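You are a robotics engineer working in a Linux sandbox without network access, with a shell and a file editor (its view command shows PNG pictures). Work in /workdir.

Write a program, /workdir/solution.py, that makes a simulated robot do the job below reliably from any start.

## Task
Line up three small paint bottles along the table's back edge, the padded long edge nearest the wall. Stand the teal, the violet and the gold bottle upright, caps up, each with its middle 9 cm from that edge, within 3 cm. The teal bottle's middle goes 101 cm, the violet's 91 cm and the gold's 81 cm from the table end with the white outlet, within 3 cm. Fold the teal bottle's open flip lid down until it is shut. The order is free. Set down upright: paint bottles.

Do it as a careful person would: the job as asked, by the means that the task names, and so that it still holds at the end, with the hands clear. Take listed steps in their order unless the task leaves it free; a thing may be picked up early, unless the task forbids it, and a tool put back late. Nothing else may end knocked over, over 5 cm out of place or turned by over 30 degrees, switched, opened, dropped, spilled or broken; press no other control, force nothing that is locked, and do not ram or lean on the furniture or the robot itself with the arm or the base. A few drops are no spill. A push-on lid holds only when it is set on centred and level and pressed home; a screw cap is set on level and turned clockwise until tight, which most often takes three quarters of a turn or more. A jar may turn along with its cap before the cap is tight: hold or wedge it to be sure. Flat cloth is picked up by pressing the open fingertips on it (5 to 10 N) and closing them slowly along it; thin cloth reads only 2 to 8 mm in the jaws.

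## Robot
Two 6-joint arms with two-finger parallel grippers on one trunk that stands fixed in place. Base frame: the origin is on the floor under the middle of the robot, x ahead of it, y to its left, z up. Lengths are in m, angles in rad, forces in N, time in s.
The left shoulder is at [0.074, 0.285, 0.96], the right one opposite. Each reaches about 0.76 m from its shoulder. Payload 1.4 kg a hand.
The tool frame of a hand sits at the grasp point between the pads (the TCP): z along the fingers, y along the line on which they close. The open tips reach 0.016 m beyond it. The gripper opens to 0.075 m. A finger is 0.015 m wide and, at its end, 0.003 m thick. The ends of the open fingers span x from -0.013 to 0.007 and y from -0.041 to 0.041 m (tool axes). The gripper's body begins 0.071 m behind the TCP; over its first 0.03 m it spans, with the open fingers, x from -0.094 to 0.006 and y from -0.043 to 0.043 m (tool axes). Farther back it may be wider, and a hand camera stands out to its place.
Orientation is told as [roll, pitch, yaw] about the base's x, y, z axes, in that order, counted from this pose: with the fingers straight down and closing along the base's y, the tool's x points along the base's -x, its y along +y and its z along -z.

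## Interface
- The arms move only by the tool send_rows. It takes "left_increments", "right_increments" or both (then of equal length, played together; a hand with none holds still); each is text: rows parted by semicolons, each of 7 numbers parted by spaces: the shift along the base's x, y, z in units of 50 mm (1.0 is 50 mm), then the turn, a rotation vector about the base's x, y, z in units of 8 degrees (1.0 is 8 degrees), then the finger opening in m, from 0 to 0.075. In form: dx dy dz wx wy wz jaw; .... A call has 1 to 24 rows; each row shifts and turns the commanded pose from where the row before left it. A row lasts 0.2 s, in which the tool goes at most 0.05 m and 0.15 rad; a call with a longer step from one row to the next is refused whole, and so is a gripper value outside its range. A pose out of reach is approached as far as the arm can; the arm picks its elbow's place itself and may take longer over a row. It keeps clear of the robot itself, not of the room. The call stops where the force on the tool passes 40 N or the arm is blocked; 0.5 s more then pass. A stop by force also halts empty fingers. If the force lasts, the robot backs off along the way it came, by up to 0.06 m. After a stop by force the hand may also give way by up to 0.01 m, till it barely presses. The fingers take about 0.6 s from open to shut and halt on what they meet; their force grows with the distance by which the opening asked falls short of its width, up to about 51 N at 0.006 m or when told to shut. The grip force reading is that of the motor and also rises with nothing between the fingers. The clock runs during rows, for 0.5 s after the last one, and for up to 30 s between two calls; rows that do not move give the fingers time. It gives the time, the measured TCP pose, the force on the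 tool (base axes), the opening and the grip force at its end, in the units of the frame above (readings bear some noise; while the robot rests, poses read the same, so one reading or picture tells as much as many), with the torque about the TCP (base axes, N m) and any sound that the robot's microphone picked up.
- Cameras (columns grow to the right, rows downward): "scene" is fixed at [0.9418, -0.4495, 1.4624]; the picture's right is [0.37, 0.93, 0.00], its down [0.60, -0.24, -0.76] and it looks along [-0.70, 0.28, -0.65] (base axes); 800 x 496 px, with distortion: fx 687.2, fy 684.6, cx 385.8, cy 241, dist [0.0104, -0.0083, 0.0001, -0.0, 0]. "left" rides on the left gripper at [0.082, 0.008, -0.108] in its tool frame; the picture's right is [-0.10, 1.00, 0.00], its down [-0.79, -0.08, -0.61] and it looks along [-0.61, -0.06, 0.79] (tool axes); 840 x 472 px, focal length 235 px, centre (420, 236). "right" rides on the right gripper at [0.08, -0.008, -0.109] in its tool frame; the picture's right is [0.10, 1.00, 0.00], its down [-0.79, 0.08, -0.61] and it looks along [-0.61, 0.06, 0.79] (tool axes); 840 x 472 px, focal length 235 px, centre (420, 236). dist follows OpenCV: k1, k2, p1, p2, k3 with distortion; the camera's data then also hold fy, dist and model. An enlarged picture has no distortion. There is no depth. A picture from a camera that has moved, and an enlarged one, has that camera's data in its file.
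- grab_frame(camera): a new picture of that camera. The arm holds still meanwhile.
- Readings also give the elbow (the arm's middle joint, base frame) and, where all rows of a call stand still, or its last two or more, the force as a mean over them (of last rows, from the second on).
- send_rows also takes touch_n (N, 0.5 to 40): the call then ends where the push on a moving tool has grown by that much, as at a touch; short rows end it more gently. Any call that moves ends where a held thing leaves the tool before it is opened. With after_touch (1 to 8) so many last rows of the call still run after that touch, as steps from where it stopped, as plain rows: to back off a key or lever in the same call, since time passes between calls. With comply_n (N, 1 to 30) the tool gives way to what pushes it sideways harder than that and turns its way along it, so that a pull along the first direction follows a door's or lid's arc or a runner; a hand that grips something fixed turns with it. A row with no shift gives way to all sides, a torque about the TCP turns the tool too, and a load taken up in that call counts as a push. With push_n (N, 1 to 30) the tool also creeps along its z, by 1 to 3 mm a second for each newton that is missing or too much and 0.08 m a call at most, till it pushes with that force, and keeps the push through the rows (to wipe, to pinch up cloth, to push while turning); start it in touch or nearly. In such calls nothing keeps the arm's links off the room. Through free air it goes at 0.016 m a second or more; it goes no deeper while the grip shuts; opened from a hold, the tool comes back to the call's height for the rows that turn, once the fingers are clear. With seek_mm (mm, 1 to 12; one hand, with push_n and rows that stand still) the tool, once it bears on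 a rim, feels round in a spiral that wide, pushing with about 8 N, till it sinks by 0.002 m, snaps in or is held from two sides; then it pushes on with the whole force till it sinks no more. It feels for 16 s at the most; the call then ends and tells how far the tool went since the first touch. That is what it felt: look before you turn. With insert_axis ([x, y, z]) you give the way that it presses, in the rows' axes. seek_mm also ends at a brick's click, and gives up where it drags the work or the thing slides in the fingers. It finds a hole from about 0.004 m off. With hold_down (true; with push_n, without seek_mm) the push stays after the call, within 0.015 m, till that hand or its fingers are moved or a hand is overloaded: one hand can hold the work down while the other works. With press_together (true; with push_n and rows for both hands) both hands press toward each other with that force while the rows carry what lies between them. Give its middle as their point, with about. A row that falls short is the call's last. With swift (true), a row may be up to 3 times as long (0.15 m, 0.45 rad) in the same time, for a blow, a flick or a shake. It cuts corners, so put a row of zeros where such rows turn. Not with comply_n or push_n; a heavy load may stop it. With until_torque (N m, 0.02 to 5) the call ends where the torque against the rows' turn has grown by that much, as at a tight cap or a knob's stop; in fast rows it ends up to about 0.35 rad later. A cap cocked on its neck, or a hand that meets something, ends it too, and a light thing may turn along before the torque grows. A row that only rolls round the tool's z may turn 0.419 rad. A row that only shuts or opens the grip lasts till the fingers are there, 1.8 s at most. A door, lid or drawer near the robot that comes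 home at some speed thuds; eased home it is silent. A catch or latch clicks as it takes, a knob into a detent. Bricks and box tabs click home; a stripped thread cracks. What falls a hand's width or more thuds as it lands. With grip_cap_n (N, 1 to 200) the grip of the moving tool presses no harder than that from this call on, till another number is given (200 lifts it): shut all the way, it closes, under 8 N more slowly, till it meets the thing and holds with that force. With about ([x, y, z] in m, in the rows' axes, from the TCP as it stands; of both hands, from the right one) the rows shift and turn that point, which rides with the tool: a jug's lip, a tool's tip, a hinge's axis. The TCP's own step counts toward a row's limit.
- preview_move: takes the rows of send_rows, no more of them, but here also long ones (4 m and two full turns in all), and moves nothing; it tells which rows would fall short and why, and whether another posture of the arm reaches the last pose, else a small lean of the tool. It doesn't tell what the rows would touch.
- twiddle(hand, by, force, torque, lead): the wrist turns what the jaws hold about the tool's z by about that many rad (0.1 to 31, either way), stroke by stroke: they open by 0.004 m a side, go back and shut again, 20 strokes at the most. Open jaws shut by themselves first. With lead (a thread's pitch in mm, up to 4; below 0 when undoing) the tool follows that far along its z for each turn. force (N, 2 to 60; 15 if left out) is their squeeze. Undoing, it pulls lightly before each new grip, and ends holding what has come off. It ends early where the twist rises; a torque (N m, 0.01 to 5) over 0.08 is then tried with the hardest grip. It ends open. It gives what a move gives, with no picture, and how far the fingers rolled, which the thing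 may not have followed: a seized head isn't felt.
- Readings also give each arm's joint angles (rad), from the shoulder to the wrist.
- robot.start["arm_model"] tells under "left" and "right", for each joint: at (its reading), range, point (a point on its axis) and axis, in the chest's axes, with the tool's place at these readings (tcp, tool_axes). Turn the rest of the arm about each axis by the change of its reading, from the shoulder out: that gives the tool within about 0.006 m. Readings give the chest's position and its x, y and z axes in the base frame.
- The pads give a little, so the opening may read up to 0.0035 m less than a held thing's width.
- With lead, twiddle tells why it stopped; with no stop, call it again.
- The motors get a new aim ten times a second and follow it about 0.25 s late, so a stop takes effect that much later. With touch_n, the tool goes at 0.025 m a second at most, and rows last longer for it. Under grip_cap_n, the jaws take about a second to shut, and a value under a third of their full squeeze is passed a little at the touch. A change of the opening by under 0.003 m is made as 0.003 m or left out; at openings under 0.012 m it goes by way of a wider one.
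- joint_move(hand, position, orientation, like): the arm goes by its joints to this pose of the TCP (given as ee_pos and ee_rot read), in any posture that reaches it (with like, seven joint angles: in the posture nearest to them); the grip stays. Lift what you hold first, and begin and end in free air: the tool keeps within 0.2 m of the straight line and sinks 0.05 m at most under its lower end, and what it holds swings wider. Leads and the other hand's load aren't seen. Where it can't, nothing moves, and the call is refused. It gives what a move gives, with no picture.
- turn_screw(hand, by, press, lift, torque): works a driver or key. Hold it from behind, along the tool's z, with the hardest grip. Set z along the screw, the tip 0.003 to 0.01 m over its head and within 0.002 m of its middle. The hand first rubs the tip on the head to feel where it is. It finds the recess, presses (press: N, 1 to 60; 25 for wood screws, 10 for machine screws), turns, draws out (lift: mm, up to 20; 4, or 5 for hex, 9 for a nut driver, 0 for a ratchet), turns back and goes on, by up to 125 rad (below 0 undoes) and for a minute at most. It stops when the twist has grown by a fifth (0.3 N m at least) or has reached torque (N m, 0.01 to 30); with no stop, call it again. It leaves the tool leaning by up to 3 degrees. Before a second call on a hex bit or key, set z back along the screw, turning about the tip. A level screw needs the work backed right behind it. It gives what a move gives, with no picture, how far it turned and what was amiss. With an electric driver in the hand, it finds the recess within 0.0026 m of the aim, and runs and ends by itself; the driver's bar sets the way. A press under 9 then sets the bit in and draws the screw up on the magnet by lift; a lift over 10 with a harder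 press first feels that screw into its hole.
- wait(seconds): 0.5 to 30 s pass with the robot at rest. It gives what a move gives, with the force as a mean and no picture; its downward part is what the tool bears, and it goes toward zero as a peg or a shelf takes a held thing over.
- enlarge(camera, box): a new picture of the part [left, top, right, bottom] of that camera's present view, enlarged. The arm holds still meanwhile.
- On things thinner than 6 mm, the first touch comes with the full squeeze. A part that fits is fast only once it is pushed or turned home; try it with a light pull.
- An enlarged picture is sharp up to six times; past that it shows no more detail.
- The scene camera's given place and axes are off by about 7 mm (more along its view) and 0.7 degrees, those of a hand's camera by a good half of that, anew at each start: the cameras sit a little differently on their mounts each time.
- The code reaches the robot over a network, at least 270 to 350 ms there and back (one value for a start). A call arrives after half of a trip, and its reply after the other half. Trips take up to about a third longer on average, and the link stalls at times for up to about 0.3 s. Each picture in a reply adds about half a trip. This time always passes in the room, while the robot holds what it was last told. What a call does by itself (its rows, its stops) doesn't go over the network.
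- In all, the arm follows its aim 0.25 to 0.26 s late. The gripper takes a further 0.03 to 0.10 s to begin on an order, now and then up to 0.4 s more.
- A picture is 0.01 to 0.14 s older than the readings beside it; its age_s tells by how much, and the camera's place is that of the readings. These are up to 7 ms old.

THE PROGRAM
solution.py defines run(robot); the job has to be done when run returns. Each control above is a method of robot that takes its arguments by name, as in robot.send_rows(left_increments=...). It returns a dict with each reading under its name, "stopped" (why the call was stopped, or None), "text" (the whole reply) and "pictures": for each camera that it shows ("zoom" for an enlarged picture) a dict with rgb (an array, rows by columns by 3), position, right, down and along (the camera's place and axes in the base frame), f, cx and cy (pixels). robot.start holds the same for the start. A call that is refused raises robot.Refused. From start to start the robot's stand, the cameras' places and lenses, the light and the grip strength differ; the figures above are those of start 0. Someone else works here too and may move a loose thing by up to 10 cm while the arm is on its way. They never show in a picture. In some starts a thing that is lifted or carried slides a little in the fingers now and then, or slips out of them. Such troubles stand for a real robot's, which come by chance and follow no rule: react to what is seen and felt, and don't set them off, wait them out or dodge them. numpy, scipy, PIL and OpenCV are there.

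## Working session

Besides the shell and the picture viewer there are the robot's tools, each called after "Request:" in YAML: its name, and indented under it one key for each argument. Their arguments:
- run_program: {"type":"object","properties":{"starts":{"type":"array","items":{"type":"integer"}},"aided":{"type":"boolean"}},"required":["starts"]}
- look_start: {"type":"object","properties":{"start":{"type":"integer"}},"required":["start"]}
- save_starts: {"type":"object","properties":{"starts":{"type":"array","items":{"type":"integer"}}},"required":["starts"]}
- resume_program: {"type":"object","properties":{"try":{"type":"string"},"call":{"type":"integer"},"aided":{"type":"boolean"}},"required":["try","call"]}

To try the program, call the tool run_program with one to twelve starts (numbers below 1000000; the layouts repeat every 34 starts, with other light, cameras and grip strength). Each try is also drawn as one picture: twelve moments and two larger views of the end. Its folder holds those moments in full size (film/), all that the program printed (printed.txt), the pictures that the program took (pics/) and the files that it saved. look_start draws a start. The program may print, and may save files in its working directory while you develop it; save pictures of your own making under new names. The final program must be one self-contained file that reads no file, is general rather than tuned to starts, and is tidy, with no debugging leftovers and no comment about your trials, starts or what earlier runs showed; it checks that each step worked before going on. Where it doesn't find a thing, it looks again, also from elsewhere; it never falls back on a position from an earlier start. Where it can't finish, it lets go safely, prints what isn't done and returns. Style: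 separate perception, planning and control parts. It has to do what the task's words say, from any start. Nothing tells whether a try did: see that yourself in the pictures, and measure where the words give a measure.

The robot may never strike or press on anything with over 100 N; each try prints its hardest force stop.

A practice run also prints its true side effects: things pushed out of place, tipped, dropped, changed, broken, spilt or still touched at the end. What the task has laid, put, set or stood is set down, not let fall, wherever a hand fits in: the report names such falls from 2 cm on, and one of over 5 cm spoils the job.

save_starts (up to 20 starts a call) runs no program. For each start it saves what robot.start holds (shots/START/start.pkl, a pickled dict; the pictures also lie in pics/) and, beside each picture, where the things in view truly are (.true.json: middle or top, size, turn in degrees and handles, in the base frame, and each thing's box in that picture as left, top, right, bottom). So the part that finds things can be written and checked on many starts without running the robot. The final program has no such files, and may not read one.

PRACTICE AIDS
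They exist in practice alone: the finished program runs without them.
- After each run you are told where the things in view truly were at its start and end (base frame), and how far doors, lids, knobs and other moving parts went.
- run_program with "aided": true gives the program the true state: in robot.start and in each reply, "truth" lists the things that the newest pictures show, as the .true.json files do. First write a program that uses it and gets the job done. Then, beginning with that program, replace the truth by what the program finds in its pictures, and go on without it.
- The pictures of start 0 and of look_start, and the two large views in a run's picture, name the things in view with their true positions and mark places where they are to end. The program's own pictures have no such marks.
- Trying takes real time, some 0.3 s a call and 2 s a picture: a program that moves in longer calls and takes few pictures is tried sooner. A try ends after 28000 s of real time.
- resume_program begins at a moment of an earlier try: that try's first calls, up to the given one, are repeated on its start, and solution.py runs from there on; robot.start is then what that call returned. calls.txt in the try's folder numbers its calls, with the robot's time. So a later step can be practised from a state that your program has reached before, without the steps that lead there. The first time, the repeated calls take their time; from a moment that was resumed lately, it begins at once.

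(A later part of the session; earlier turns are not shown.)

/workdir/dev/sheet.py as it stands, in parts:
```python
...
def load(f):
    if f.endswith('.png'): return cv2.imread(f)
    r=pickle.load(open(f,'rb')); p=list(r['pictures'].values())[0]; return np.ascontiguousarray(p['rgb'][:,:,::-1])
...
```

Request:
run_program:
  starts: [57,203,918,3417,8642,15015,46368,123456,271828,500009,737373,888887]
  aided: false

```text
start 57: the program ran to its end; ended at 274 s after 139 calls; force stops 0; side effects: none; picture: runs/025_start57/film.png
truly, at the start (base frame, m): teal paint bottle middle [0.497, -0.161, 0.779], turned 92.0 degrees; padded table back top [0.335, 0.0, 0.762], turned 90.0 degrees; teal bottle lid middle [0.432, -0.163, 0.765], turned to 87.5 degrees (shut 0.0, open 150.0); violet paint bottle middle [0.508, -0.057, 0.778], turned 94.0 degrees; gold paint bottle middle [0.505, 0.145, 0.778], turned 92.0 degrees; teal bottle cap middle [0.453, -0.162, 0.78], turned 92.0 degrees; copper jar cap middle [0.5, -0.33, 0.856], turned 90.0 degrees; violet bottle lid middle [0.455, -0.061, 0.778], turned to 0.0 degrees (shut 0.0, open 150.0); violet bottle cap middle [0.465, -0.06, 0.778], turned 94.0 degrees; copper paint jar middle [0.5, -0.33, 0.811], turned 90.0 degrees; gold bottle lid middle [0.451, 0.143, 0.778], turned to 0.0 degrees (shut 0.0, open 150.0); gold bottle cap middle [0.461, 0.143, 0.778], turned 92.0 degrees; teal stir stick middle [0.627, -0.174, 0.831], turned -4.0 degrees; berry bottle lid middle [0.4, 0.3, 0.863], turned to -0.0 degrees (shut 0.0, open 150.0); berry bottle cap middle [0.4, 0.3, 0.853], turned 90.0 degrees; violet stir stick middle [0.617, -0.075, 0.831], turned -19.0 degrees
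truly, at the end (base frame, m): teal paint bottle middle [0.354, -0.093, 0.81], turned 4.0 degrees; padded table back top [0.335, 0.0, 0.762], turned 90.0 degrees; teal bottle lid middle [0.354, -0.093, 0.863], turned to -0.0 degrees (shut 0.0, open 150.0); violet paint bottle middle [0.355, 0.003, 0.81], turned 24.0 degrees; gold paint bottle middle [0.357, 0.101, 0.81], turned -65.0 degrees; berry bottle lid middle [0.4, 0.3, 0.863], turned to -0.0 degrees (shut 0.0, open 150.0); berry bottle cap middle [0.4, 0.3, 0.853], turned 90.0 degrees; gold bottle lid middle [0.357, 0.101, 0.863], turned to -0.0 degrees (shut 0.0, open 150.0); gold bottle cap middle [0.357, 0.101, 0.853], turned -65.0 degrees; teal bottle cap middle [0.354, -0.093, 0.853], turned 4.0 degrees; berry paint bottle middle [0.4, 0.3, 0.81], turned 90.0 degrees; clean stir stick middle [0.343, 0.427, 0.839], turned 21.0 degrees; clean stir stick middle [0.311, 0.454, 0.839], turned -99.0 degrees; clean stir stick middle [0.351, 0.469, 0.839], turned 138.0 degrees; copper jar cap middle [0.5, -0.33, 0.856], turned 90.0 degrees; violet bottle lid middle [0.355, 0.002, 0.863], turned to -0.0 degrees (shut 0.0, open 150.0)
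truly, parts that move: teal bottle lid turns from 0 (shut) to 150 (open) degrees: 87.5 at the start, -0 to 87.5 on the way, -0 at the end; violet bottle lid turns from 0 (shut) to 150 (open) degrees: 0 at the start, 0 to 0 on the way, -0 at the end; gold bottle lid turns from 0 (shut) to 150 (open) degrees: 0 at the start, 0 to 0 on the way, -0 at the end; berry bottle lid turns from 0 (shut) to 150 (open) degrees: -0 at the start, -0 to -0 on the way, -0 at the end; spray trigger turns from 0 (shut) to 20 (open) degrees: -0 at the start, -0 to -0 on the way, -0 at the end; medium pump slides from 0 (shut) to 18 (open) mm: -0 at the start, -0 to -0 on the way, -0 at the end
Done: the bottles stand in line, and the lid is shut.

start 203: the program ran to its end; ended at 259 s after 135 calls; force stops 0; side effects: none; picture: runs/025_start203/film.png
truly, at the start (base frame, m): teal paint bottle middle [0.497, -0.161, 0.779], turned 92.0 degrees; padded table back top [0.335, 0.0, 0.762], turned 90.0 degrees; teal bottle lid middle [0.432, -0.163, 0.765], turned to 87.5 degrees (shut 0.0, open 150.0); violet paint bottle middle [0.508, -0.057, 0.778], turned 94.0 degrees; gold paint bottle middle [0.505, 0.145, 0.778], turned 92.0 degrees; gold bottle lid middle [0.451, 0.143, 0.778], turned to 0.0 degrees (shut 0.0, open 150.0); teal bottle cap middle [0.453, -0.162, 0.78], turned 92.0 degrees; berry bottle lid middle [0.4, 0.3, 0.863], turned to -0.0 degrees (shut 0.0, open 150.0); gold bottle cap middle [0.461, 0.143, 0.778], turned 92.0 degrees; berry bottle cap middle [0.4, 0.3, 0.853], turned 90.0 degrees; copper jar cap middle [0.5, -0.33, 0.856], turned 90.0 degrees; violet bottle lid middle [0.455, -0.061, 0.778], turned to 0.0 degrees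 (shut 0.0, open 150.0); violet bottle cap middle [0.465, -0.06, 0.778], turned 94.0 degrees; berry paint bottle middle [0.4, 0.3, 0.81], turned 90.0 degrees; copper paint jar middle [0.5, -0.33, 0.811], turned 90.0 degrees; water spray bottle middle [0.345, -0.533, 0.874], turned 90.0 degrees
truly, at the end (base frame, m): teal paint bottle middle [0.35, -0.095, 0.81], turned 7.0 degrees; padded table back top [0.335, 0.0, 0.762], turned 90.0 degrees; teal bottle lid middle [0.35, -0.095, 0.863], turned to -0.0 degrees (shut 0.0, open 150.0); violet paint bottle middle [0.352, -0.006, 0.81], turned 157.0 degrees; gold paint bottle middle [0.357, 0.101, 0.81], turned -65.0 degrees; berry bottle lid middle [0.4, 0.3, 0.863], turned to -0.0 degrees (shut 0.0, open 150.0); berry bottle cap middle [0.4, 0.3, 0.853], turned 90.0 degrees; gold bottle lid middle [0.357, 0.101, 0.863], turned to -0.0 degrees (shut 0.0, open 150.0); teal bottle cap middle [0.35, -0.095, 0.853], turned 7.0 degrees; gold bottle cap middle [0.357, 0.101, 0.853], turned -65.0 degrees; clean stir stick middle [0.343, 0.427, 0.839], turned 21.0 degrees; berry paint bottle middle [0.4, 0.3, 0.81], turned 90.0 degrees; clean stir stick middle [0.311, 0.454, 0.839], turned -99.0 degrees; violet bottle lid middle [0.352, -0.006, 0.863], turned to -0.0 degrees (shut 0.0, open 150.0); clean stir stick middle [0.351, 0.469, 0.839], turned 138.0 degrees; copper jar cap middle [0.5, -0.33, 0.856], turned 90.0 degrees
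truly, parts that move: teal bottle lid turns from 0 (shut) to 150 (open) degrees: 87.5 at the start, -0 to 87.5 on the way, -0 at the end; gold bottle lid turns from 0 (shut) to 150 (open) degrees: 0 at the start, 0 to 0 on the way, -0 at the end; berry bottle lid turns from 0 (shut) to 150 (open) degrees: -0 at the start, -0 to -0 on the way, -0 at the end; violet bottle lid turns from 0 (shut) to 150 (open) degrees: 0 at the start, 0 to 0 on the way, -0 at the end; spray trigger turns from 0 (shut) to 20 (open) degrees: -0 at the start, -0 to -0 on the way, -0 at the end; medium pump slides from 0 (shut) to 18 (open) mm: -0 at the start, -0 to -0 on the way, -0 at the end
Done: the bottles stand in line, and the lid is shut.

start 918: the program ran to its end; ended at 277 s after 135 calls; force stops 0; side effects: none; picture: runs/025_start918/film.png
truly, at the start (base frame, m): teal paint bottle middle [0.497, -0.211, 0.779], turned 92.0 degrees; padded table back top [0.335, -0.05, 0.762], turned 90.0 degrees; teal bottle lid middle [0.432, -0.213, 0.765], turned to 87.5 degrees (shut 0.0, open 150.0); violet paint bottle middle [0.508, -0.107, 0.778], turned 94.0 degrees; gold paint bottle middle [0.505, 0.095, 0.778], turned 92.0 degrees; gold bottle lid middle [0.451, 0.093, 0.778], turned to 0.0 degrees (shut 0.0, open 150.0); teal bottle cap middle [0.453, -0.212, 0.78], turned 92.0 degrees; gold bottle cap middle [0.461, 0.093, 0.778], turned 92.0 degrees; copper jar cap middle [0.5, -0.38, 0.856], turned 90.0 degrees; berry bottle lid middle [0.4, 0.25, 0.863], turned to -0.0 degrees (shut 0.0, open 150.0); violet bottle lid middle [0.455, -0.111, 0.778], turned to 0.0 degrees (shut 0.0, open 150.0); berry bottle cap middle [0.4, 0.25,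 0.853], turned 90.0 degrees; violet bottle cap middle [0.465, -0.11, 0.778], turned 94.0 degrees; berry paint bottle middle [0.4, 0.25, 0.81], turned 90.0 degrees; copper paint jar middle [0.5, -0.38, 0.811], turned 90.0 degrees; teal stir stick middle [0.627, -0.224, 0.831], turned -4.0 degrees
truly, at the end (base frame, m): teal paint bottle middle [0.353, -0.144, 0.81], turned -5.0 degrees; padded table back top [0.335, -0.05, 0.762], turned 90.0 degrees; teal bottle lid middle [0.353, -0.145, 0.863], turned to -0.0 degrees (shut 0.0, open 150.0); violet paint bottle middle [0.351, -0.05, 0.81], turned 151.0 degrees; gold paint bottle middle [0.353, 0.045, 0.81], turned -108.0 degrees; teal bottle cap middle [0.353, -0.144, 0.853], turned -5.0 degrees; berry bottle lid middle [0.4, 0.25, 0.863], turned to -0.0 degrees (shut 0.0, open 150.0); berry bottle cap middle [0.4, 0.25, 0.853], turned 90.0 degrees; clean stir stick middle [0.343, 0.377, 0.839], turned 21.0 degrees; clean stir stick middle [0.311, 0.404, 0.839], turned -99.0 degrees; violet bottle lid middle [0.352, -0.049, 0.863], turned to -0.0 degrees (shut 0.0, open 150.0); berry paint bottle middle [0.4, 0.25, 0.81], turned 90.0 degrees; violet bottle cap middle [0.351, -0.05, 0.853], turned 151.0 degrees; clean stir stick middle [0.351, 0.419, 0.839], turned 138.0 degrees; gold bottle lid middle [0.353, 0.046, 0.863], turned to -0.0 degrees (shut 0.0, open 150.0); gold bottle cap middle [0.353, 0.045, 0.853], turned -108.0 degrees
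truly, parts that move: teal bottle lid turns from 0 (shut) to 150 (open) degrees: 87.5 at the start, -0 to 87.5 on the way, -0 at the end; gold bottle lid turns from 0 (shut) to 150 (open) degrees: 0 at the start, 0 to 0 on the way, -0 at the end; berry bottle lid turns from 0 (shut) to 150 (open) degrees: -0 at the start, -0 to -0 on the way, -0 at the end; violet bottle lid turns from 0 (shut) to 150 (open) degrees: 0 at the start, 0 to 0 on the way, -0 at the end; medium pump slides from 0 (shut) to 18 (open) mm: -0 at the start, -0 to -0 on the way, -0 at the end
Done: the bottles stand in line, and the lid is shut.

start 3417: the program ran to its end; ended at 266 s after 129 calls; force stops 0; side effects: none; picture: runs/025_start3417/film.png
truly, at the start (base frame, m): teal paint bottle middle [0.497, -0.161, 0.779], turned 92.0 degrees; padded table back top [0.335, 0.0, 0.762], turned 90.0 degrees; teal bottle lid middle [0.432, -0.163, 0.765], turned to 87.5 degrees (shut 0.0, open 150.0); violet paint bottle middle [0.508, -0.057, 0.778], turned 94.0 degrees; gold paint bottle middle [0.505, 0.145, 0.778], turned 92.0 degrees; teal bottle cap middle [0.453, -0.162, 0.78], turned 92.0 degrees; copper jar cap middle [0.5, -0.33, 0.856], turned 90.0 degrees; gold bottle lid middle [0.451, 0.143, 0.778], turned to 0.0 degrees (shut 0.0, open 150.0); berry bottle lid middle [0.4, 0.3, 0.863], turned to -0.0 degrees (shut 0.0, open 150.0); berry bottle cap middle [0.4, 0.3, 0.853], turned 90.0 degrees; gold bottle cap middle [0.461, 0.143, 0.778], turned 92.0 degrees; violet bottle lid middle [0.455, -0.061, 0.778], turned to 0.0 degrees (shut 0.0, open 150.0); copper paint jar middle [0.5, -0.33, 0.811], turned 90.0 degrees; violet bottle cap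 middle [0.465, -0.06, 0.778], turned 94.0 degrees; berry paint bottle middle [0.4, 0.3, 0.81], turned 90.0 degrees; teal stir stick middle [0.627, -0.174, 0.831], turned -4.0 degrees
truly, at the end (base frame, m): teal paint bottle middle [0.352, -0.096, 0.81], turned 5.0 degrees; padded table back top [0.335, 0.0, 0.762], turned 90.0 degrees; teal bottle lid middle [0.352, -0.096, 0.863], turned to -0.0 degrees (shut 0.0, open 150.0); violet paint bottle middle [0.354, -0.005, 0.81], turned 158.0 degrees; gold paint bottle middle [0.355, 0.103, 0.81], turned -60.0 degrees; berry bottle lid middle [0.4, 0.3, 0.863], turned to -0.0 degrees (shut 0.0, open 150.0); berry bottle cap middle [0.4, 0.3, 0.853], turned 90.0 degrees; gold bottle lid middle [0.354, 0.102, 0.863], turned to -0.0 degrees (shut 0.0, open 150.0); gold bottle cap middle [0.355, 0.103, 0.853], turned -60.0 degrees; teal bottle cap middle [0.352, -0.096, 0.853], turned 5.0 degrees; berry paint bottle middle [0.4, 0.3, 0.81], turned 90.0 degrees; clean stir stick middle [0.343, 0.427, 0.839], turned 21.0 degrees; clean stir stick middle [0.311, 0.454, 0.839], turned -99.0 degrees; copper jar cap middle [0.5, -0.33, 0.856], turned 90.0 degrees; clean stir stick middle [0.351, 0.469, 0.839], turned 138.0 degrees; violet bottle lid middle [0.354, -0.005, 0.863], turned to -0.0 degrees (shut 0.0, open 150.0)
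truly, parts that move: teal bottle lid turns from 0 (shut) to 150 (open) degrees: 87.5 at the start, -0 to 87.5 on the way, -0 at the end; gold bottle lid turns from 0 (shut) to 150 (open) degrees: 0 at the start, 0 to 0 on the way, -0 at the end; berry bottle lid turns from 0 (shut) to 150 (open) degrees: -0 at the start, -0 to -0 on the way, -0 at the end; violet bottle lid turns from 0 (shut) to 150 (open) degrees: 0 at the start, 0 to 0 on the way, -0 at the end; spray trigger turns from 0 (shut) to 20 (open) degrees: -0 at the start, -0 to -0 on the way, -0 at the end; medium pump slides from 0 (shut) to 18 (open) mm: -0 at the start, -0 to -0 on the way, -0 at the end
Done: the bottles stand in line, and the lid is shut.

start 8642: the program ran to its end; ended at 272 s after 138 calls; force stops 0; side effects: none; picture: runs/025_start8642/film.png
truly, at the start (base frame, m): teal paint bottle middle [0.497, -0.211, 0.779], turned 92.0 degrees; padded table back top [0.335, -0.05, 0.762], turned 90.0 degrees; teal bottle lid middle [0.432, -0.213, 0.765], turned to 87.5 degrees (shut 0.0, open 150.0); violet paint bottle middle [0.508, -0.107, 0.778], turned 94.0 degrees; gold paint bottle middle [0.505, 0.095, 0.778], turned 92.0 degrees; teal bottle cap middle [0.453, -0.212, 0.78], turned 92.0 degrees; copper jar cap middle [0.5, -0.38, 0.856], turned 90.0 degrees; gold bottle lid middle [0.451, 0.093, 0.778], turned to 0.0 degrees (shut 0.0, open 150.0); violet bottle lid middle [0.455, -0.111, 0.778], turned to 0.0 degrees (shut 0.0, open 150.0); gold bottle cap middle [0.461, 0.093, 0.778], turned 92.0 degrees; violet bottle cap middle [0.465, -0.11, 0.778], turned 94.0 degrees; berry bottle lid middle [0.4, 0.25, 0.863], turned to -0.0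 degrees (shut 0.0, open 150.0); berry bottle cap middle [0.4, 0.25, 0.853], turned 90.0 degrees; copper paint jar middle [0.5, -0.38, 0.811], turned 90.0 degrees; berry paint bottle middle [0.4, 0.25, 0.81], turned 90.0 degrees; teal stir stick middle [0.627, -0.224, 0.831], turned -4.0 degrees
truly, at the end (base frame, m): teal paint bottle middle [0.35, -0.142, 0.81], turned -11.0 degrees; padded table back top [0.335, -0.05, 0.762], turned 90.0 degrees; teal bottle lid middle [0.35, -0.142, 0.863], turned to -0.0 degrees (shut 0.0, open 150.0); violet paint bottle middle [0.353, -0.046, 0.81], turned 24.0 degrees; gold paint bottle middle [0.355, 0.048, 0.81], turned -111.0 degrees; teal bottle cap middle [0.35, -0.142, 0.853], turned -11.0 degrees; berry bottle lid middle [0.4, 0.25, 0.863], turned to -0.0 degrees (shut 0.0, open 150.0); berry bottle cap middle [0.4, 0.25, 0.853], turned 90.0 degrees; clean stir stick middle [0.343, 0.377, 0.839], turned 21.0 degrees; clean stir stick middle [0.311, 0.404, 0.839], turned -99.0 degrees; violet bottle lid middle [0.353, -0.046, 0.863], turned to -0.0 degrees (shut 0.0, open 150.0); berry paint bottle middle [0.4, 0.25, 0.81], turned 90.0 degrees; clean stir stick middle [0.351, 0.419, 0.839], turned 138.0 degrees; gold bottle lid middle [0.355, 0.048, 0.863], turned to -0.0 degrees (shut 0.0, open 150.0); violet bottle cap middle [0.353, -0.046, 0.853], turned 24.0 degrees; gold bottle cap middle [0.355, 0.048, 0.853], turned -111.0 degrees
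truly, parts that move: teal bottle lid turns from 0 (shut) to 150 (open) degrees: 87.5 at the start, -0 to 87.5 on the way, -0 at the end; gold bottle lid turns from 0 (shut) to 150 (open) degrees: 0 at the start, 0 to 0 on the way, -0 at the end; violet bottle lid turns from 0 (shut) to 150 (open) degrees: 0 at the start, 0 to 0 on the way, -0 at the end; berry bottle lid turns from 0 (shut) to 150 (open) degrees: -0 at the start, -0 to -0 on the way, -0 at the end; medium pump slides from 0 (shut) to 18 (open) mm: -0 at the start, -0 to -0 on the way, -0 at the end
Done: the bottles stand in line, and the lid is shut.

start 15015: the program ran to its end; ended at 283 s after 140 calls; force stops 0; side effects: none; picture: runs/025_start15015/film.png
truly, at the start (base frame, m): teal paint bottle middle [0.497, -0.161, 0.779], turned 92.0 degrees; padded table back top [0.335, 0.0, 0.762], turned 90.0 degrees; teal bottle lid middle [0.432, -0.163, 0.765], turned to 87.5 degrees (shut 0.0, open 150.0); violet paint bottle middle [0.508, -0.057, 0.778], turned 94.0 degrees; gold paint bottle middle [0.505, 0.145, 0.778], turned 92.0 degrees; spray trigger middle [0.345, -0.564, 0.938], turned to -0.0 degrees (shut 0.0, open 20.0); water spray bottle middle [0.345, -0.533, 0.874], turned 90.0 degrees; gold bottle lid middle [0.451, 0.143, 0.778], turned to 0.0 degrees (shut 0.0, open 150.0); gold bottle cap middle [0.461, 0.143, 0.778], turned 92.0 degrees; berry bottle lid middle [0.4, 0.3, 0.863], turned to -0.0 degrees (shut 0.0, open 150.0); berry bottle cap middle [0.4, 0.3, 0.853], turned 90.0 degrees; violet bottle lid middle [0.455, -0.061, 0.778], turned to 0.0 degrees (shut 0.0, open 150.0); violet bottle cap middle [0.465, -0.06, 0.778], turned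 94.0 degrees; berry paint bottle middle [0.4, 0.3, 0.81], turned 90.0 degrees; sponge middle [0.365, -0.66, 0.778]; gold stir stick middle [0.619, 0.111, 0.831], turned 7.0 degrees
truly, at the end (base frame, m): teal paint bottle middle [0.355, -0.095, 0.81], turned 4.0 degrees; padded table back top [0.335, 0.0, 0.762], turned 90.0 degrees; teal bottle lid middle [0.355, -0.095, 0.863], turned to -0.0 degrees (shut 0.0, open 150.0); violet paint bottle middle [0.354, 0.002, 0.81], turned 24.0 degrees; gold paint bottle middle [0.357, 0.106, 0.81], turned -65.0 degrees; berry bottle lid middle [0.4, 0.3, 0.863], turned to -0.0 degrees (shut 0.0, open 150.0); berry bottle cap middle [0.4, 0.3, 0.853], turned 90.0 degrees; gold bottle lid middle [0.357, 0.106, 0.863], turned to -0.0 degrees (shut 0.0, open 150.0); gold bottle cap middle [0.357, 0.106, 0.853], turned -65.0 degrees; teal bottle cap middle [0.355, -0.095, 0.853], turned 4.0 degrees; clean stir stick middle [0.343, 0.427, 0.839], turned 21.0 degrees; berry paint bottle middle [0.4, 0.3, 0.81], turned 90.0 degrees; clean stir stick middle [0.311, 0.454, 0.839], turned -99.0 degrees; copper jar cap middle [0.5, -0.33, 0.856], turned 90.0 degrees; clean stir stick middle [0.351, 0.469, 0.839], turned 138.0 degrees; violet bottle lid middle [0.354, 0.001, 0.863], turned to -0.0 degrees (shut 0.0, open 150.0)
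truly, parts that move: teal bottle lid turns from 0 (shut) to 150 (open) degrees: 87.5 at the start, -0 to 87.5 on the way, -0 at the end; spray trigger turns from 0 (shut) to 20 (open) degrees: -0 at the start, -0 to -0 on the way, -0 at the end; gold bottle lid turns from 0 (shut) to 150 (open) degrees: 0 at the start, 0 to 0 on the way, -0 at the end; berry bottle lid turns from 0 (shut) to 150 (open) degrees: -0 at the start, -0 to -0 on the way, -0 at the end; violet bottle lid turns from 0 (shut) to 150 (open) degrees: 0 at the start, 0 to 0 on the way, -0 at the end; medium pump slides from 0 (shut) to 18 (open) mm: -0 at the start, -0 to -0 on the way, -0 at the end
Done: the bottles stand in line, and the lid is shut.

start 46368: the program ran to its end; ended at 288 s after 147 calls; force stops 0; side effects: none; picture: runs/025_start46368/film.png
truly, at the start (base frame, m): teal paint bottle middle [0.497, -0.161, 0.779], turned 92.0 degrees; padded table back top [0.335, 0.0, 0.762], turned 90.0 degrees; teal bottle lid middle [0.432, -0.163, 0.765], turned to 87.5 degrees (shut 0.0, open 150.0); violet paint bottle middle [0.508, -0.057, 0.778], turned 94.0 degrees; gold paint bottle middle [0.505, 0.145, 0.778], turned 92.0 degrees; gold bottle lid middle [0.451, 0.143, 0.778], turned to 0.0 degrees (shut 0.0, open 150.0); gold bottle cap middle [0.461, 0.143, 0.778], turned 92.0 degrees; berry bottle lid middle [0.4, 0.3, 0.863], turned to -0.0 degrees (shut 0.0, open 150.0); berry bottle cap middle [0.4, 0.3, 0.853], turned 90.0 degrees; berry paint bottle middle [0.4, 0.3, 0.81], turned 90.0 degrees; violet bottle lid middle [0.455, -0.061, 0.778], turned to 0.0 degrees (shut 0.0, open 150.0); violet bottle cap middle [0.465, -0.06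, 0.778], turned 94.0 degrees; teal bottle cap middle [0.453, -0.162, 0.78], turned 92.0 degrees; copper jar cap middle [0.5, -0.33, 0.856], turned 90.0 degrees; gold stir stick middle [0.619, 0.111, 0.831], turned 7.0 degrees; gold paint cup middle [0.616, 0.13, 0.806], turned 90.0 degrees
truly, at the end (base frame, m): teal paint bottle middle [0.353, -0.095, 0.81], turned 14.0 degrees; padded table back top [0.335, 0.0, 0.762], turned 90.0 degrees; teal bottle lid middle [0.353, -0.095, 0.863], turned to -0.0 degrees (shut 0.0, open 150.0); violet paint bottle middle [0.353, -0.003, 0.81], turned 156.0 degrees; gold paint bottle middle [0.357, 0.106, 0.81], turned -64.0 degrees; berry bottle lid middle [0.4, 0.3, 0.863], turned to -0.0 degrees (shut 0.0, open 150.0); berry bottle cap middle [0.4, 0.3, 0.853], turned 90.0 degrees; gold bottle lid middle [0.357, 0.106, 0.863], turned to -0.0 degrees (shut 0.0, open 150.0); gold bottle cap middle [0.357, 0.106, 0.853], turned -64.0 degrees; teal bottle cap middle [0.353, -0.095, 0.853], turned 14.0 degrees; berry paint bottle middle [0.4, 0.3, 0.81], turned 90.0 degrees; clean stir stick middle [0.343, 0.427, 0.839], turned 21.0 degrees; clean stir stick middle [0.311, 0.454, 0.839], turned -99.0 degrees; clean stir stick middle [0.351, 0.469, 0.839], turned 138.0 degrees; copper jar cap middle [0.5, -0.33, 0.856], turned 90.0 degrees; violet bottle lid middle [0.353, -0.003, 0.863], turned to -0.0 degrees (shut 0.0, open 150.0)
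truly, parts that move: teal bottle lid turns from 0 (shut) to 150 (open) degrees: 87.5 at the start, -0 to 87.5 on the way, -0 at the end; gold bottle lid turns from 0 (shut) to 150 (open) degrees: 0 at the start, 0 to 0 on the way, -0 at the end; berry bottle lid turns from 0 (shut) to 150 (open) degrees: -0 at the start, -0 to -0 on the way, -0 at the end; violet bottle lid turns from 0 (shut) to 150 (open) degrees: 0 at the start, 0 to 0 on the way, -0 at the end; spray trigger turns from 0 (shut) to 20 (open) degrees: -0 at the start, -0 to -0 on the way, -0 at the end; medium pump slides from 0 (shut) to 18 (open) mm: -0 at the start, -0 to -0 on the way, -0 at the end
Looking again, since the lid's hinge faces another way.
Done: the bottles stand in line, and the lid is shut.

start 123456: the program ran to its end; ended at 269 s after 132 calls; force stops 0; side effects: none; picture: runs/025_start123456/film.png
truly, at the start (base frame, m): teal paint bottle middle [0.497, -0.16, 0.779], turned 92.0 degrees; padded table back top [0.335, 0.0, 0.762], turned 90.0 degrees; teal bottle lid middle [0.432, -0.163, 0.765], turned to 87.5 degrees (shut 0.0, open 150.0); violet paint bottle middle [0.508, -0.057, 0.778], turned 94.0 degrees; gold paint bottle middle [0.504, 0.145, 0.778], turned 92.0 degrees; gold bottle lid middle [0.451, 0.143, 0.778], turned to 0.0 degrees (shut 0.0, open 150.0); berry bottle lid middle [0.4, 0.3, 0.863], turned to -0.0 degrees (shut 0.0, open 150.0); gold bottle cap middle [0.461, 0.144, 0.778], turned 92.0 degrees; berry bottle cap middle [0.4, 0.3, 0.853], turned 90.0 degrees; copper jar cap middle [0.5, -0.33, 0.856], turned 90.0 degrees; teal bottle cap middle [0.453, -0.162, 0.78], turned 92.0 degrees; berry paint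 bottle middle [0.4, 0.3, 0.81], turned 90.0 degrees; copper paint jar middle [0.5, -0.33, 0.811], turned 90.0 degrees; violet bottle lid middle [0.455, -0.061, 0.778], turned to 0.0 degrees (shut 0.0, open 150.0); violet bottle cap middle [0.465, -0.06, 0.778], turned 94.0 degrees; gold stir stick middle [0.619, 0.111, 0.831], turned 7.0 degrees
truly, at the end (base frame, m): teal paint bottle middle [0.353, -0.093, 0.81], turned 7.0 degrees; padded table back top [0.335, 0.0, 0.762], turned 90.0 degrees; teal bottle lid middle [0.353, -0.093, 0.863], turned to -0.0 degrees (shut 0.0, open 150.0); violet paint bottle middle [0.355, 0.001, 0.81], turned 40.0 degrees; gold paint bottle middle [0.359, 0.107, 0.81], turned -65.0 degrees; berry bottle lid middle [0.4, 0.3, 0.863], turned to -0.0 degrees (shut 0.0, open 150.0); berry bottle cap middle [0.4, 0.3, 0.853], turned 90.0 degrees; gold bottle lid middle [0.359, 0.107, 0.863], turned to -0.0 degrees (shut 0.0, open 150.0); gold bottle cap middle [0.359, 0.107, 0.853], turned -65.0 degrees; teal bottle cap middle [0.353, -0.093, 0.853], turned 7.0 degrees; clean stir stick middle [0.343, 0.427, 0.839], turned 21.0 degrees; berry paint bottle middle [0.4, 0.3, 0.81], turned 90.0 degrees; clean stir stick middle [0.311, 0.454, 0.839], turned -99.0 degrees; clean stir stick middle [0.351, 0.469, 0.839], turned 138.0 degrees; copper jar cap middle [0.5, -0.33, 0.856], turned 90.0 degrees; violet bottle lid middle [0.355, 0.001, 0.863], turned to -0.0 degrees (shut 0.0, open 150.0)
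truly, parts that move: teal bottle lid turns from 0 (shut) to 150 (open) degrees: 87.5 at the start, 0 to 87.5 on the way, -0 at the end; gold bottle lid turns from 0 (shut) to 150 (open) degrees: 0 at the start, 0 to 0 on the way, -0 at the end; berry bottle lid turns from 0 (shut) to 150 (open) degrees: -0 at the start, -0 to -0 on the way, -0 at the end; violet bottle lid turns from 0 (shut) to 150 (open) degrees: 0 at the start, 0 to 0 on the way, -0 at the end; spray trigger turns from 0 (shut) to 20 (open) degrees: -0 at the start, -0 to -0 on the way, -0 at the end; medium pump slides from 0 (shut) to 18 (open) mm: -0 at the start, -0 to -0 on the way, -0 at the end
Done: the bottles stand in line, and the lid is shut.

start 271828: the program ran to its end; ended at 274 s after 136 calls; force stops 0; side effects: none; picture: runs/025_start271828/film.png
truly, at the start (base frame, m): teal paint bottle middle [0.497, -0.161, 0.779], turned 92.0 degrees; padded table back top [0.335, 0.0, 0.762], turned 90.0 degrees; teal bottle lid middle [0.432, -0.163, 0.765], turned to 87.5 degrees (shut 0.0, open 150.0); violet paint bottle middle [0.508, -0.057, 0.778], turned 94.0 degrees; gold paint bottle middle [0.505, 0.145, 0.778], turned 92.0 degrees; spray trigger middle [0.345, -0.564, 0.938], turned to -0.0 degrees (shut 0.0, open 20.0); water spray bottle middle [0.345, -0.533, 0.874], turned 90.0 degrees; gold bottle lid middle [0.451, 0.143, 0.778], turned to 0.0 degrees (shut 0.0, open 150.0); berry bottle lid middle [0.4, 0.3, 0.863], turned to -0.0 degrees (shut 0.0, open 150.0); gold bottle cap middle [0.461, 0.143, 0.778], turned 92.0 degrees; berry bottle cap middle [0.4, 0.3, 0.853], turned 90.0 degrees; berry paint bottle middle [0.4, 0.3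, 0.81], turned 90.0 degrees; violet bottle lid middle [0.455, -0.061, 0.778], turned to 0.0 degrees (shut 0.0, open 150.0); violet bottle cap middle [0.465, -0.06, 0.778], turned 94.0 degrees; sponge middle [0.365, -0.66, 0.778]; gold stir stick middle [0.619, 0.111, 0.831], turned 7.0 degrees
truly, at the end (base frame, m): teal paint bottle middle [0.353, -0.095, 0.81], turned 5.0 degrees; padded table back top [0.335, 0.0, 0.762], turned 90.0 degrees; teal bottle lid middle [0.353, -0.095, 0.863], turned to -0.0 degrees (shut 0.0, open 150.0); violet paint bottle middle [0.355, -0.005, 0.81], turned 157.0 degrees; gold paint bottle middle [0.359, 0.104, 0.81], turned -65.0 degrees; berry bottle lid middle [0.4, 0.3, 0.863], turned to -0.0 degrees (shut 0.0, open 150.0); berry bottle cap middle [0.4, 0.3, 0.853], turned 90.0 degrees; gold bottle lid middle [0.358, 0.104, 0.863], turned to -0.0 degrees (shut 0.0, open 150.0); gold bottle cap middle [0.359, 0.104, 0.853], turned -65.0 degrees; teal bottle cap middle [0.353, -0.095, 0.853], turned 5.0 degrees; berry paint bottle middle [0.4, 0.3, 0.81], turned 90.0 degrees; clean stir stick middle [0.343, 0.427, 0.839], turned 21.0 degrees; clean stir stick middle [0.311, 0.454, 0.839], turned -99.0 degrees; clean stir stick middle [0.351, 0.469, 0.839], turned 138.0 degrees; copper jar cap middle [0.5, -0.33, 0.856], turned 90.0 degrees; violet bottle lid middle [0.355, -0.005, 0.863], turned to -0.0 degrees (shut 0.0, open 150.0)
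truly, parts that move: teal bottle lid turns from 0 (shut) to 150 (open) degrees: 87.5 at the start, -0 to 87.5 on the way, -0 at the end; spray trigger turns from 0 (shut) to 20 (open) degrees: -0 at the start, -0 to -0 on the way, -0 at the end; gold bottle lid turns from 0 (shut) to 150 (open) degrees: 0 at the start, 0 to 0 on the way, -0 at the end; berry bottle lid turns from 0 (shut) to 150 (open) degrees: -0 at the start, -0 to -0 on the way, -0 at the end; violet bottle lid turns from 0 (shut) to 150 (open) degrees: 0 at the start, 0 to 0 on the way, -0 at the end; medium pump slides from 0 (shut) to 18 (open) mm: -0 at the start, -0 to -0 on the way, -0 at the end
Done: the bottles stand in line, and the lid is shut.

start 500009: the program ran to its end; ended at 263 s after 134 calls; force stops 0; side effects: none; picture: runs/025_start500009/film.png
truly, at the start (base frame, m): teal paint bottle middle [0.497, -0.161, 0.779], turned 92.0 degrees; padded table back top [0.335, 0.0, 0.762], turned 90.0 degrees; teal bottle lid middle [0.432, -0.163, 0.765], turned to 87.5 degrees (shut 0.0, open 150.0); violet paint bottle middle [0.508, -0.057, 0.778], turned 94.0 degrees; gold paint bottle middle [0.505, 0.145, 0.778], turned 92.0 degrees; copper jar cap middle [0.5, -0.33, 0.856], turned 90.0 degrees; copper paint jar middle [0.5, -0.33, 0.811], turned 90.0 degrees; teal bottle cap middle [0.453, -0.162, 0.78], turned 92.0 degrees; water spray bottle middle [0.345, -0.533, 0.874], turned 90.0 degrees; copper stir stick middle [0.634, -0.275, 0.831], turned 11.0 degrees; gold bottle lid middle [0.451, 0.143, 0.778], turned to 0.0 degrees (shut 0.0, open 150.0); violet bottle lid middle [0.455, -0.061, 0.778], turned to 0.0 degrees (shut 0.0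, open 150.0); copper paint cup middle [0.631, -0.255, 0.806], turned 90.0 degrees; violet bottle cap middle [0.465, -0.06, 0.778], turned 94.0 degrees; gold bottle cap middle [0.461, 0.143, 0.778], turned 92.0 degrees; teal stir stick middle [0.627, -0.174, 0.831], turned -4.0 degrees
truly, at the end (base frame, m): teal paint bottle middle [0.352, -0.096, 0.81], turned 6.0 degrees; padded table back top [0.335, 0.0, 0.762], turned 90.0 degrees; teal bottle lid middle [0.352, -0.096, 0.863], turned to -0.0 degrees (shut 0.0, open 150.0); violet paint bottle middle [0.353, -0.001, 0.81], turned 156.0 degrees; gold paint bottle middle [0.358, 0.103, 0.81], turned -64.0 degrees; berry bottle lid middle [0.4, 0.3, 0.863], turned to -0.0 degrees (shut 0.0, open 150.0); berry bottle cap middle [0.4, 0.3, 0.853], turned 90.0 degrees; gold bottle lid middle [0.358, 0.103, 0.863], turned to -0.0 degrees (shut 0.0, open 150.0); teal bottle cap middle [0.352, -0.096, 0.853], turned 6.0 degrees; gold bottle cap middle [0.358, 0.103, 0.853], turned -64.0 degrees; clean stir stick middle [0.343, 0.427, 0.839], turned 21.0 degrees; berry paint bottle middle [0.4, 0.3, 0.81], turned 90.0 degrees; clean stir stick middle [0.311, 0.454, 0.839], turned -99.0 degrees; copper jar cap middle [0.5, -0.33, 0.856], turned 90.0 degrees; clean stir stick middle [0.351, 0.469, 0.839], turned 138.0 degrees; violet bottle lid middle [0.354, -0.001, 0.863], turned to -0.0 degrees (shut 0.0, open 150.0)
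truly, parts that move: teal bottle lid turns from 0 (shut) to 150 (open) degrees: 87.5 at the start, -0 to 87.5 on the way, -0 at the end; gold bottle lid turns from 0 (shut) to 150 (open) degrees: 0 at the start, 0 to 0 on the way, -0 at the end; violet bottle lid turns from 0 (shut) to 150 (open) degrees: 0 at the start, 0 to 0 on the way, -0 at the end; berry bottle lid turns from 0 (shut) to 150 (open) degrees: -0 at the start, -0 to -0 on the way, -0 at the end; spray trigger turns from 0 (shut) to 20 (open) degrees: -0 at the start, -0 to -0 on the way, -0 at the end; medium pump slides from 0 (shut) to 18 (open) mm: -0 at the start, -0 to -0 on the way, -0 at the end
Done: the bottles stand in line, and the lid is shut.

start 737373: the program ran to its end; ended at 281 s after 137 calls; force stops 0; side effects: none; picture: runs/025_start737373/film.png
truly, at the start (base frame, m): teal paint bottle middle [0.497, -0.211, 0.779], turned 92.0 degrees; padded table back top [0.335, -0.05, 0.762], turned 90.0 degrees; teal bottle lid middle [0.432, -0.213, 0.765], turned to 87.5 degrees (shut 0.0, open 150.0); violet paint bottle middle [0.508, -0.107, 0.778], turned 94.0 degrees; gold paint bottle middle [0.505, 0.095, 0.778], turned 92.0 degrees; teal bottle cap middle [0.453, -0.212, 0.78], turned 92.0 degrees; copper jar cap middle [0.5, -0.38, 0.856], turned 90.0 degrees; gold bottle lid middle [0.451, 0.093, 0.778], turned to 0.0 degrees (shut 0.0, open 150.0); gold bottle cap middle [0.461, 0.093, 0.778], turned 92.0 degrees; berry bottle lid middle [0.4, 0.25, 0.863], turned to -0.0 degrees (shut 0.0, open 150.0); berry bottle cap middle [0.4, 0.25, 0.853], turned 90.0 degrees; copper paint jar middle [0.5, -0.38, 0.811], turned 90.0 degrees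; violet bottle lid middle [0.455, -0.111, 0.778], turned to 0.0 degrees (shut 0.0, open 150.0); berry paint bottle middle [0.4, 0.25, 0.81], turned 90.0 degrees; violet bottle cap middle [0.465, -0.11, 0.778], turned 94.0 degrees; water spray bottle middle [0.345, -0.583, 0.874], turned 90.0 degrees
truly, at the end (base frame, m): teal paint bottle middle [0.352, -0.139, 0.81], turned -8.0 degrees; padded table back top [0.335, -0.05, 0.762], turned 90.0 degrees; teal bottle lid middle [0.352, -0.139, 0.863], turned to -0.0 degrees (shut 0.0, open 150.0); violet paint bottle middle [0.353, -0.043, 0.81], turned 24.0 degrees; gold paint bottle middle [0.36, 0.058, 0.81], turned -74.0 degrees; berry bottle lid middle [0.4, 0.25, 0.863], turned to -0.0 degrees (shut 0.0, open 150.0); teal bottle cap middle [0.352, -0.139, 0.853], turned -8.0 degrees; berry bottle cap middle [0.4, 0.25, 0.853], turned 90.0 degrees; clean stir stick middle [0.343, 0.377, 0.839], turned 21.0 degrees; clean stir stick middle [0.311, 0.404, 0.839], turned -99.0 degrees; gold bottle lid middle [0.359, 0.058, 0.863], turned to -0.0 degrees (shut 0.0, open 150.0); berry paint bottle middle [0.4, 0.25, 0.81], turned 90.0 degrees; gold bottle cap middle [0.36, 0.058, 0.853], turned -74.0 degrees; clean stir stick middle [0.351, 0.419, 0.839], turned 138.0 degrees; violet bottle lid middle [0.353, -0.044, 0.863], turned to -0.0 degrees (shut 0.0, open 150.0); violet bottle cap middle [0.353, -0.043, 0.853], turned 24.0 degrees
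truly, parts that move: teal bottle lid turns from 0 (shut) to 150 (open) degrees: 87.5 at the start, -0 to 87.5 on the way, -0 at the end; gold bottle lid turns from 0 (shut) to 150 (open) degrees: 0 at the start, 0 to 0 on the way, -0 at the end; berry bottle lid turns from 0 (shut) to 150 (open) degrees: -0 at the start, -0 to -0 on the way, -0 at the end; violet bottle lid turns from 0 (shut) to 150 (open) degrees: 0 at the start, 0 to 0 on the way, -0 at the end; medium pump slides from 0 (shut) to 18 (open) mm: -0 at the start, -0 to -0 on the way, -0 at the end
Done: the bottles stand in line, and the lid is shut.

start 888887: the program ran to its end; ended at 276 s after 136 calls; force stops 0; side effects: none; picture: runs/025_start888887/film.png
truly, at the start (base frame, m): teal paint bottle middle [0.497, -0.161, 0.779], turned 92.0 degrees; padded table back top [0.335, 0.0, 0.762], turned 90.0 degrees; teal bottle lid middle [0.432, -0.163, 0.765], turned to 87.5 degrees (shut 0.0, open 150.0); violet paint bottle middle [0.508, -0.057, 0.778], turned 94.0 degrees; gold paint bottle middle [0.505, 0.145, 0.778], turned 92.0 degrees; copper jar cap middle [0.5, -0.33, 0.856], turned 90.0 degrees; teal bottle cap middle [0.453, -0.162, 0.78], turned 92.0 degrees; copper paint jar middle [0.5, -0.33, 0.811], turned 90.0 degrees; violet bottle lid middle [0.455, -0.061, 0.778], turned to 0.0 degrees (shut 0.0, open 150.0); violet bottle cap middle [0.465, -0.06, 0.778], turned 94.0 degrees; gold bottle lid middle [0.451, 0.143, 0.778], turned to 0.0 degrees (shut 0.0, open 150.0); berry bottle lid middle [0.4, 0.3, 0.863], turned to -0.0 degrees (shut 0.0, open 150.0); gold bottle cap middle [0.461, 0.143, 0.778], turned 92.0 degrees; teal stir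 stick middle [0.627, -0.174, 0.831], turned -4.0 degrees; berry bottle cap middle [0.4, 0.3, 0.853], turned 90.0 degrees; copper stir stick middle [0.634, -0.275, 0.831], turned 11.0 degrees
truly, at the end (base frame, m): teal paint bottle middle [0.356, -0.096, 0.81], turned 5.0 degrees; padded table back top [0.335, 0.0, 0.762], turned 90.0 degrees; teal bottle lid middle [0.356, -0.096, 0.863], turned to -0.0 degrees (shut 0.0, open 150.0); violet paint bottle middle [0.356, -0.001, 0.81], turned 23.0 degrees; gold paint bottle middle [0.361, 0.102, 0.81], turned -65.0 degrees; berry bottle lid middle [0.4, 0.3, 0.863], turned to -0.0 degrees (shut 0.0, open 150.0); berry bottle cap middle [0.4, 0.3, 0.853], turned 90.0 degrees; gold bottle lid middle [0.361, 0.102, 0.863], turned to -0.0 degrees (shut 0.0, open 150.0); teal bottle cap middle [0.356, -0.096, 0.853], turned 5.0 degrees; gold bottle cap middle [0.361, 0.102, 0.853], turned -65.0 degrees; clean stir stick middle [0.343, 0.427, 0.839], turned 21.0 degrees; berry paint bottle middle [0.4, 0.3, 0.81], turned 90.0 degrees; clean stir stick middle [0.311, 0.454, 0.839], turned -99.0 degrees; copper jar cap middle [0.5, -0.33, 0.856], turned 90.0 degrees; clean stir stick middle [0.351, 0.469, 0.839], turned 138.0 degrees; violet bottle lid middle [0.356, -0.001, 0.863], turned to -0.0 degrees (shut 0.0, open 150.0)
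truly, parts that move: teal bottle lid turns from 0 (shut) to 150 (open) degrees: 87.5 at the start, -0 to 87.5 on the way, -0 at the end; violet bottle lid turns from 0 (shut) to 150 (open) degrees: 0 at the start, 0 to 0 on the way, -0 at the end; gold bottle lid turns from 0 (shut) to 150 (open) degrees: 0 at the start, 0 to 0 on the way, -0 at the end; berry bottle lid turns from 0 (shut) to 150 (open) degrees: -0 at the start, -0 to -0 on the way, -0 at the end; spray trigger turns from 0 (shut) to 20 (open) degrees: -0 at the start, -0 to -0 on the way, -0 at the end; medium pump slides from 0 (shut) to 18 (open) mm: -0 at the start, -0 to -0 on the way, -0 at the end
Done: the bottles stand in line, and the lid is shut.
```

```bash
cd /workdir && python - <<'E'
import json,glob,collections
L=collections.defaultdict(list)
for s in range(34):
    for f in glob.glob(f'shots/{s}/pics/*scene*.true.json'):
        d=json.load(open(f)); d=d if isinstance(d,list) else next(v for v in d.values() if isinstance(v,list))
        p=[t for t in d if 'padded' in json.dumps(t)]
        if p: L[tuple(p[0].get('top') or p[0].get('middle'))].append(s)
        break
for k,v in L.items(): print(k,v)
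print([s%34 for s in (57,203,918,3417,8642,15015,46368,123456,271828,500009,737373,888887)], [s%34 for s in (40,101,1234,5555,20202,77777,314159,999001)])
E
md5sum solution.py
```

```text
(0.335, -0.05, 0.762) [0, 3, 6, 9, 12, 15]
(0.385, 0.0, 0.762) [1, 4, 7, 10, 13, 16, 18, 20, 22, 24]
(0.335, 0.0, 0.762) [2, 5, 8, 11, 14, 17, 19, 21, 23, 25, 26, 27, 28, 29, 30, 31, 32, 33]
[23, 33, 0, 17, 6, 21, 26, 2, 32, 5, 15, 25] [6, 33, 10, 13, 6, 19, 33, 13]
297bea76d195631f325c9067c6f4bc12  solution.py
```

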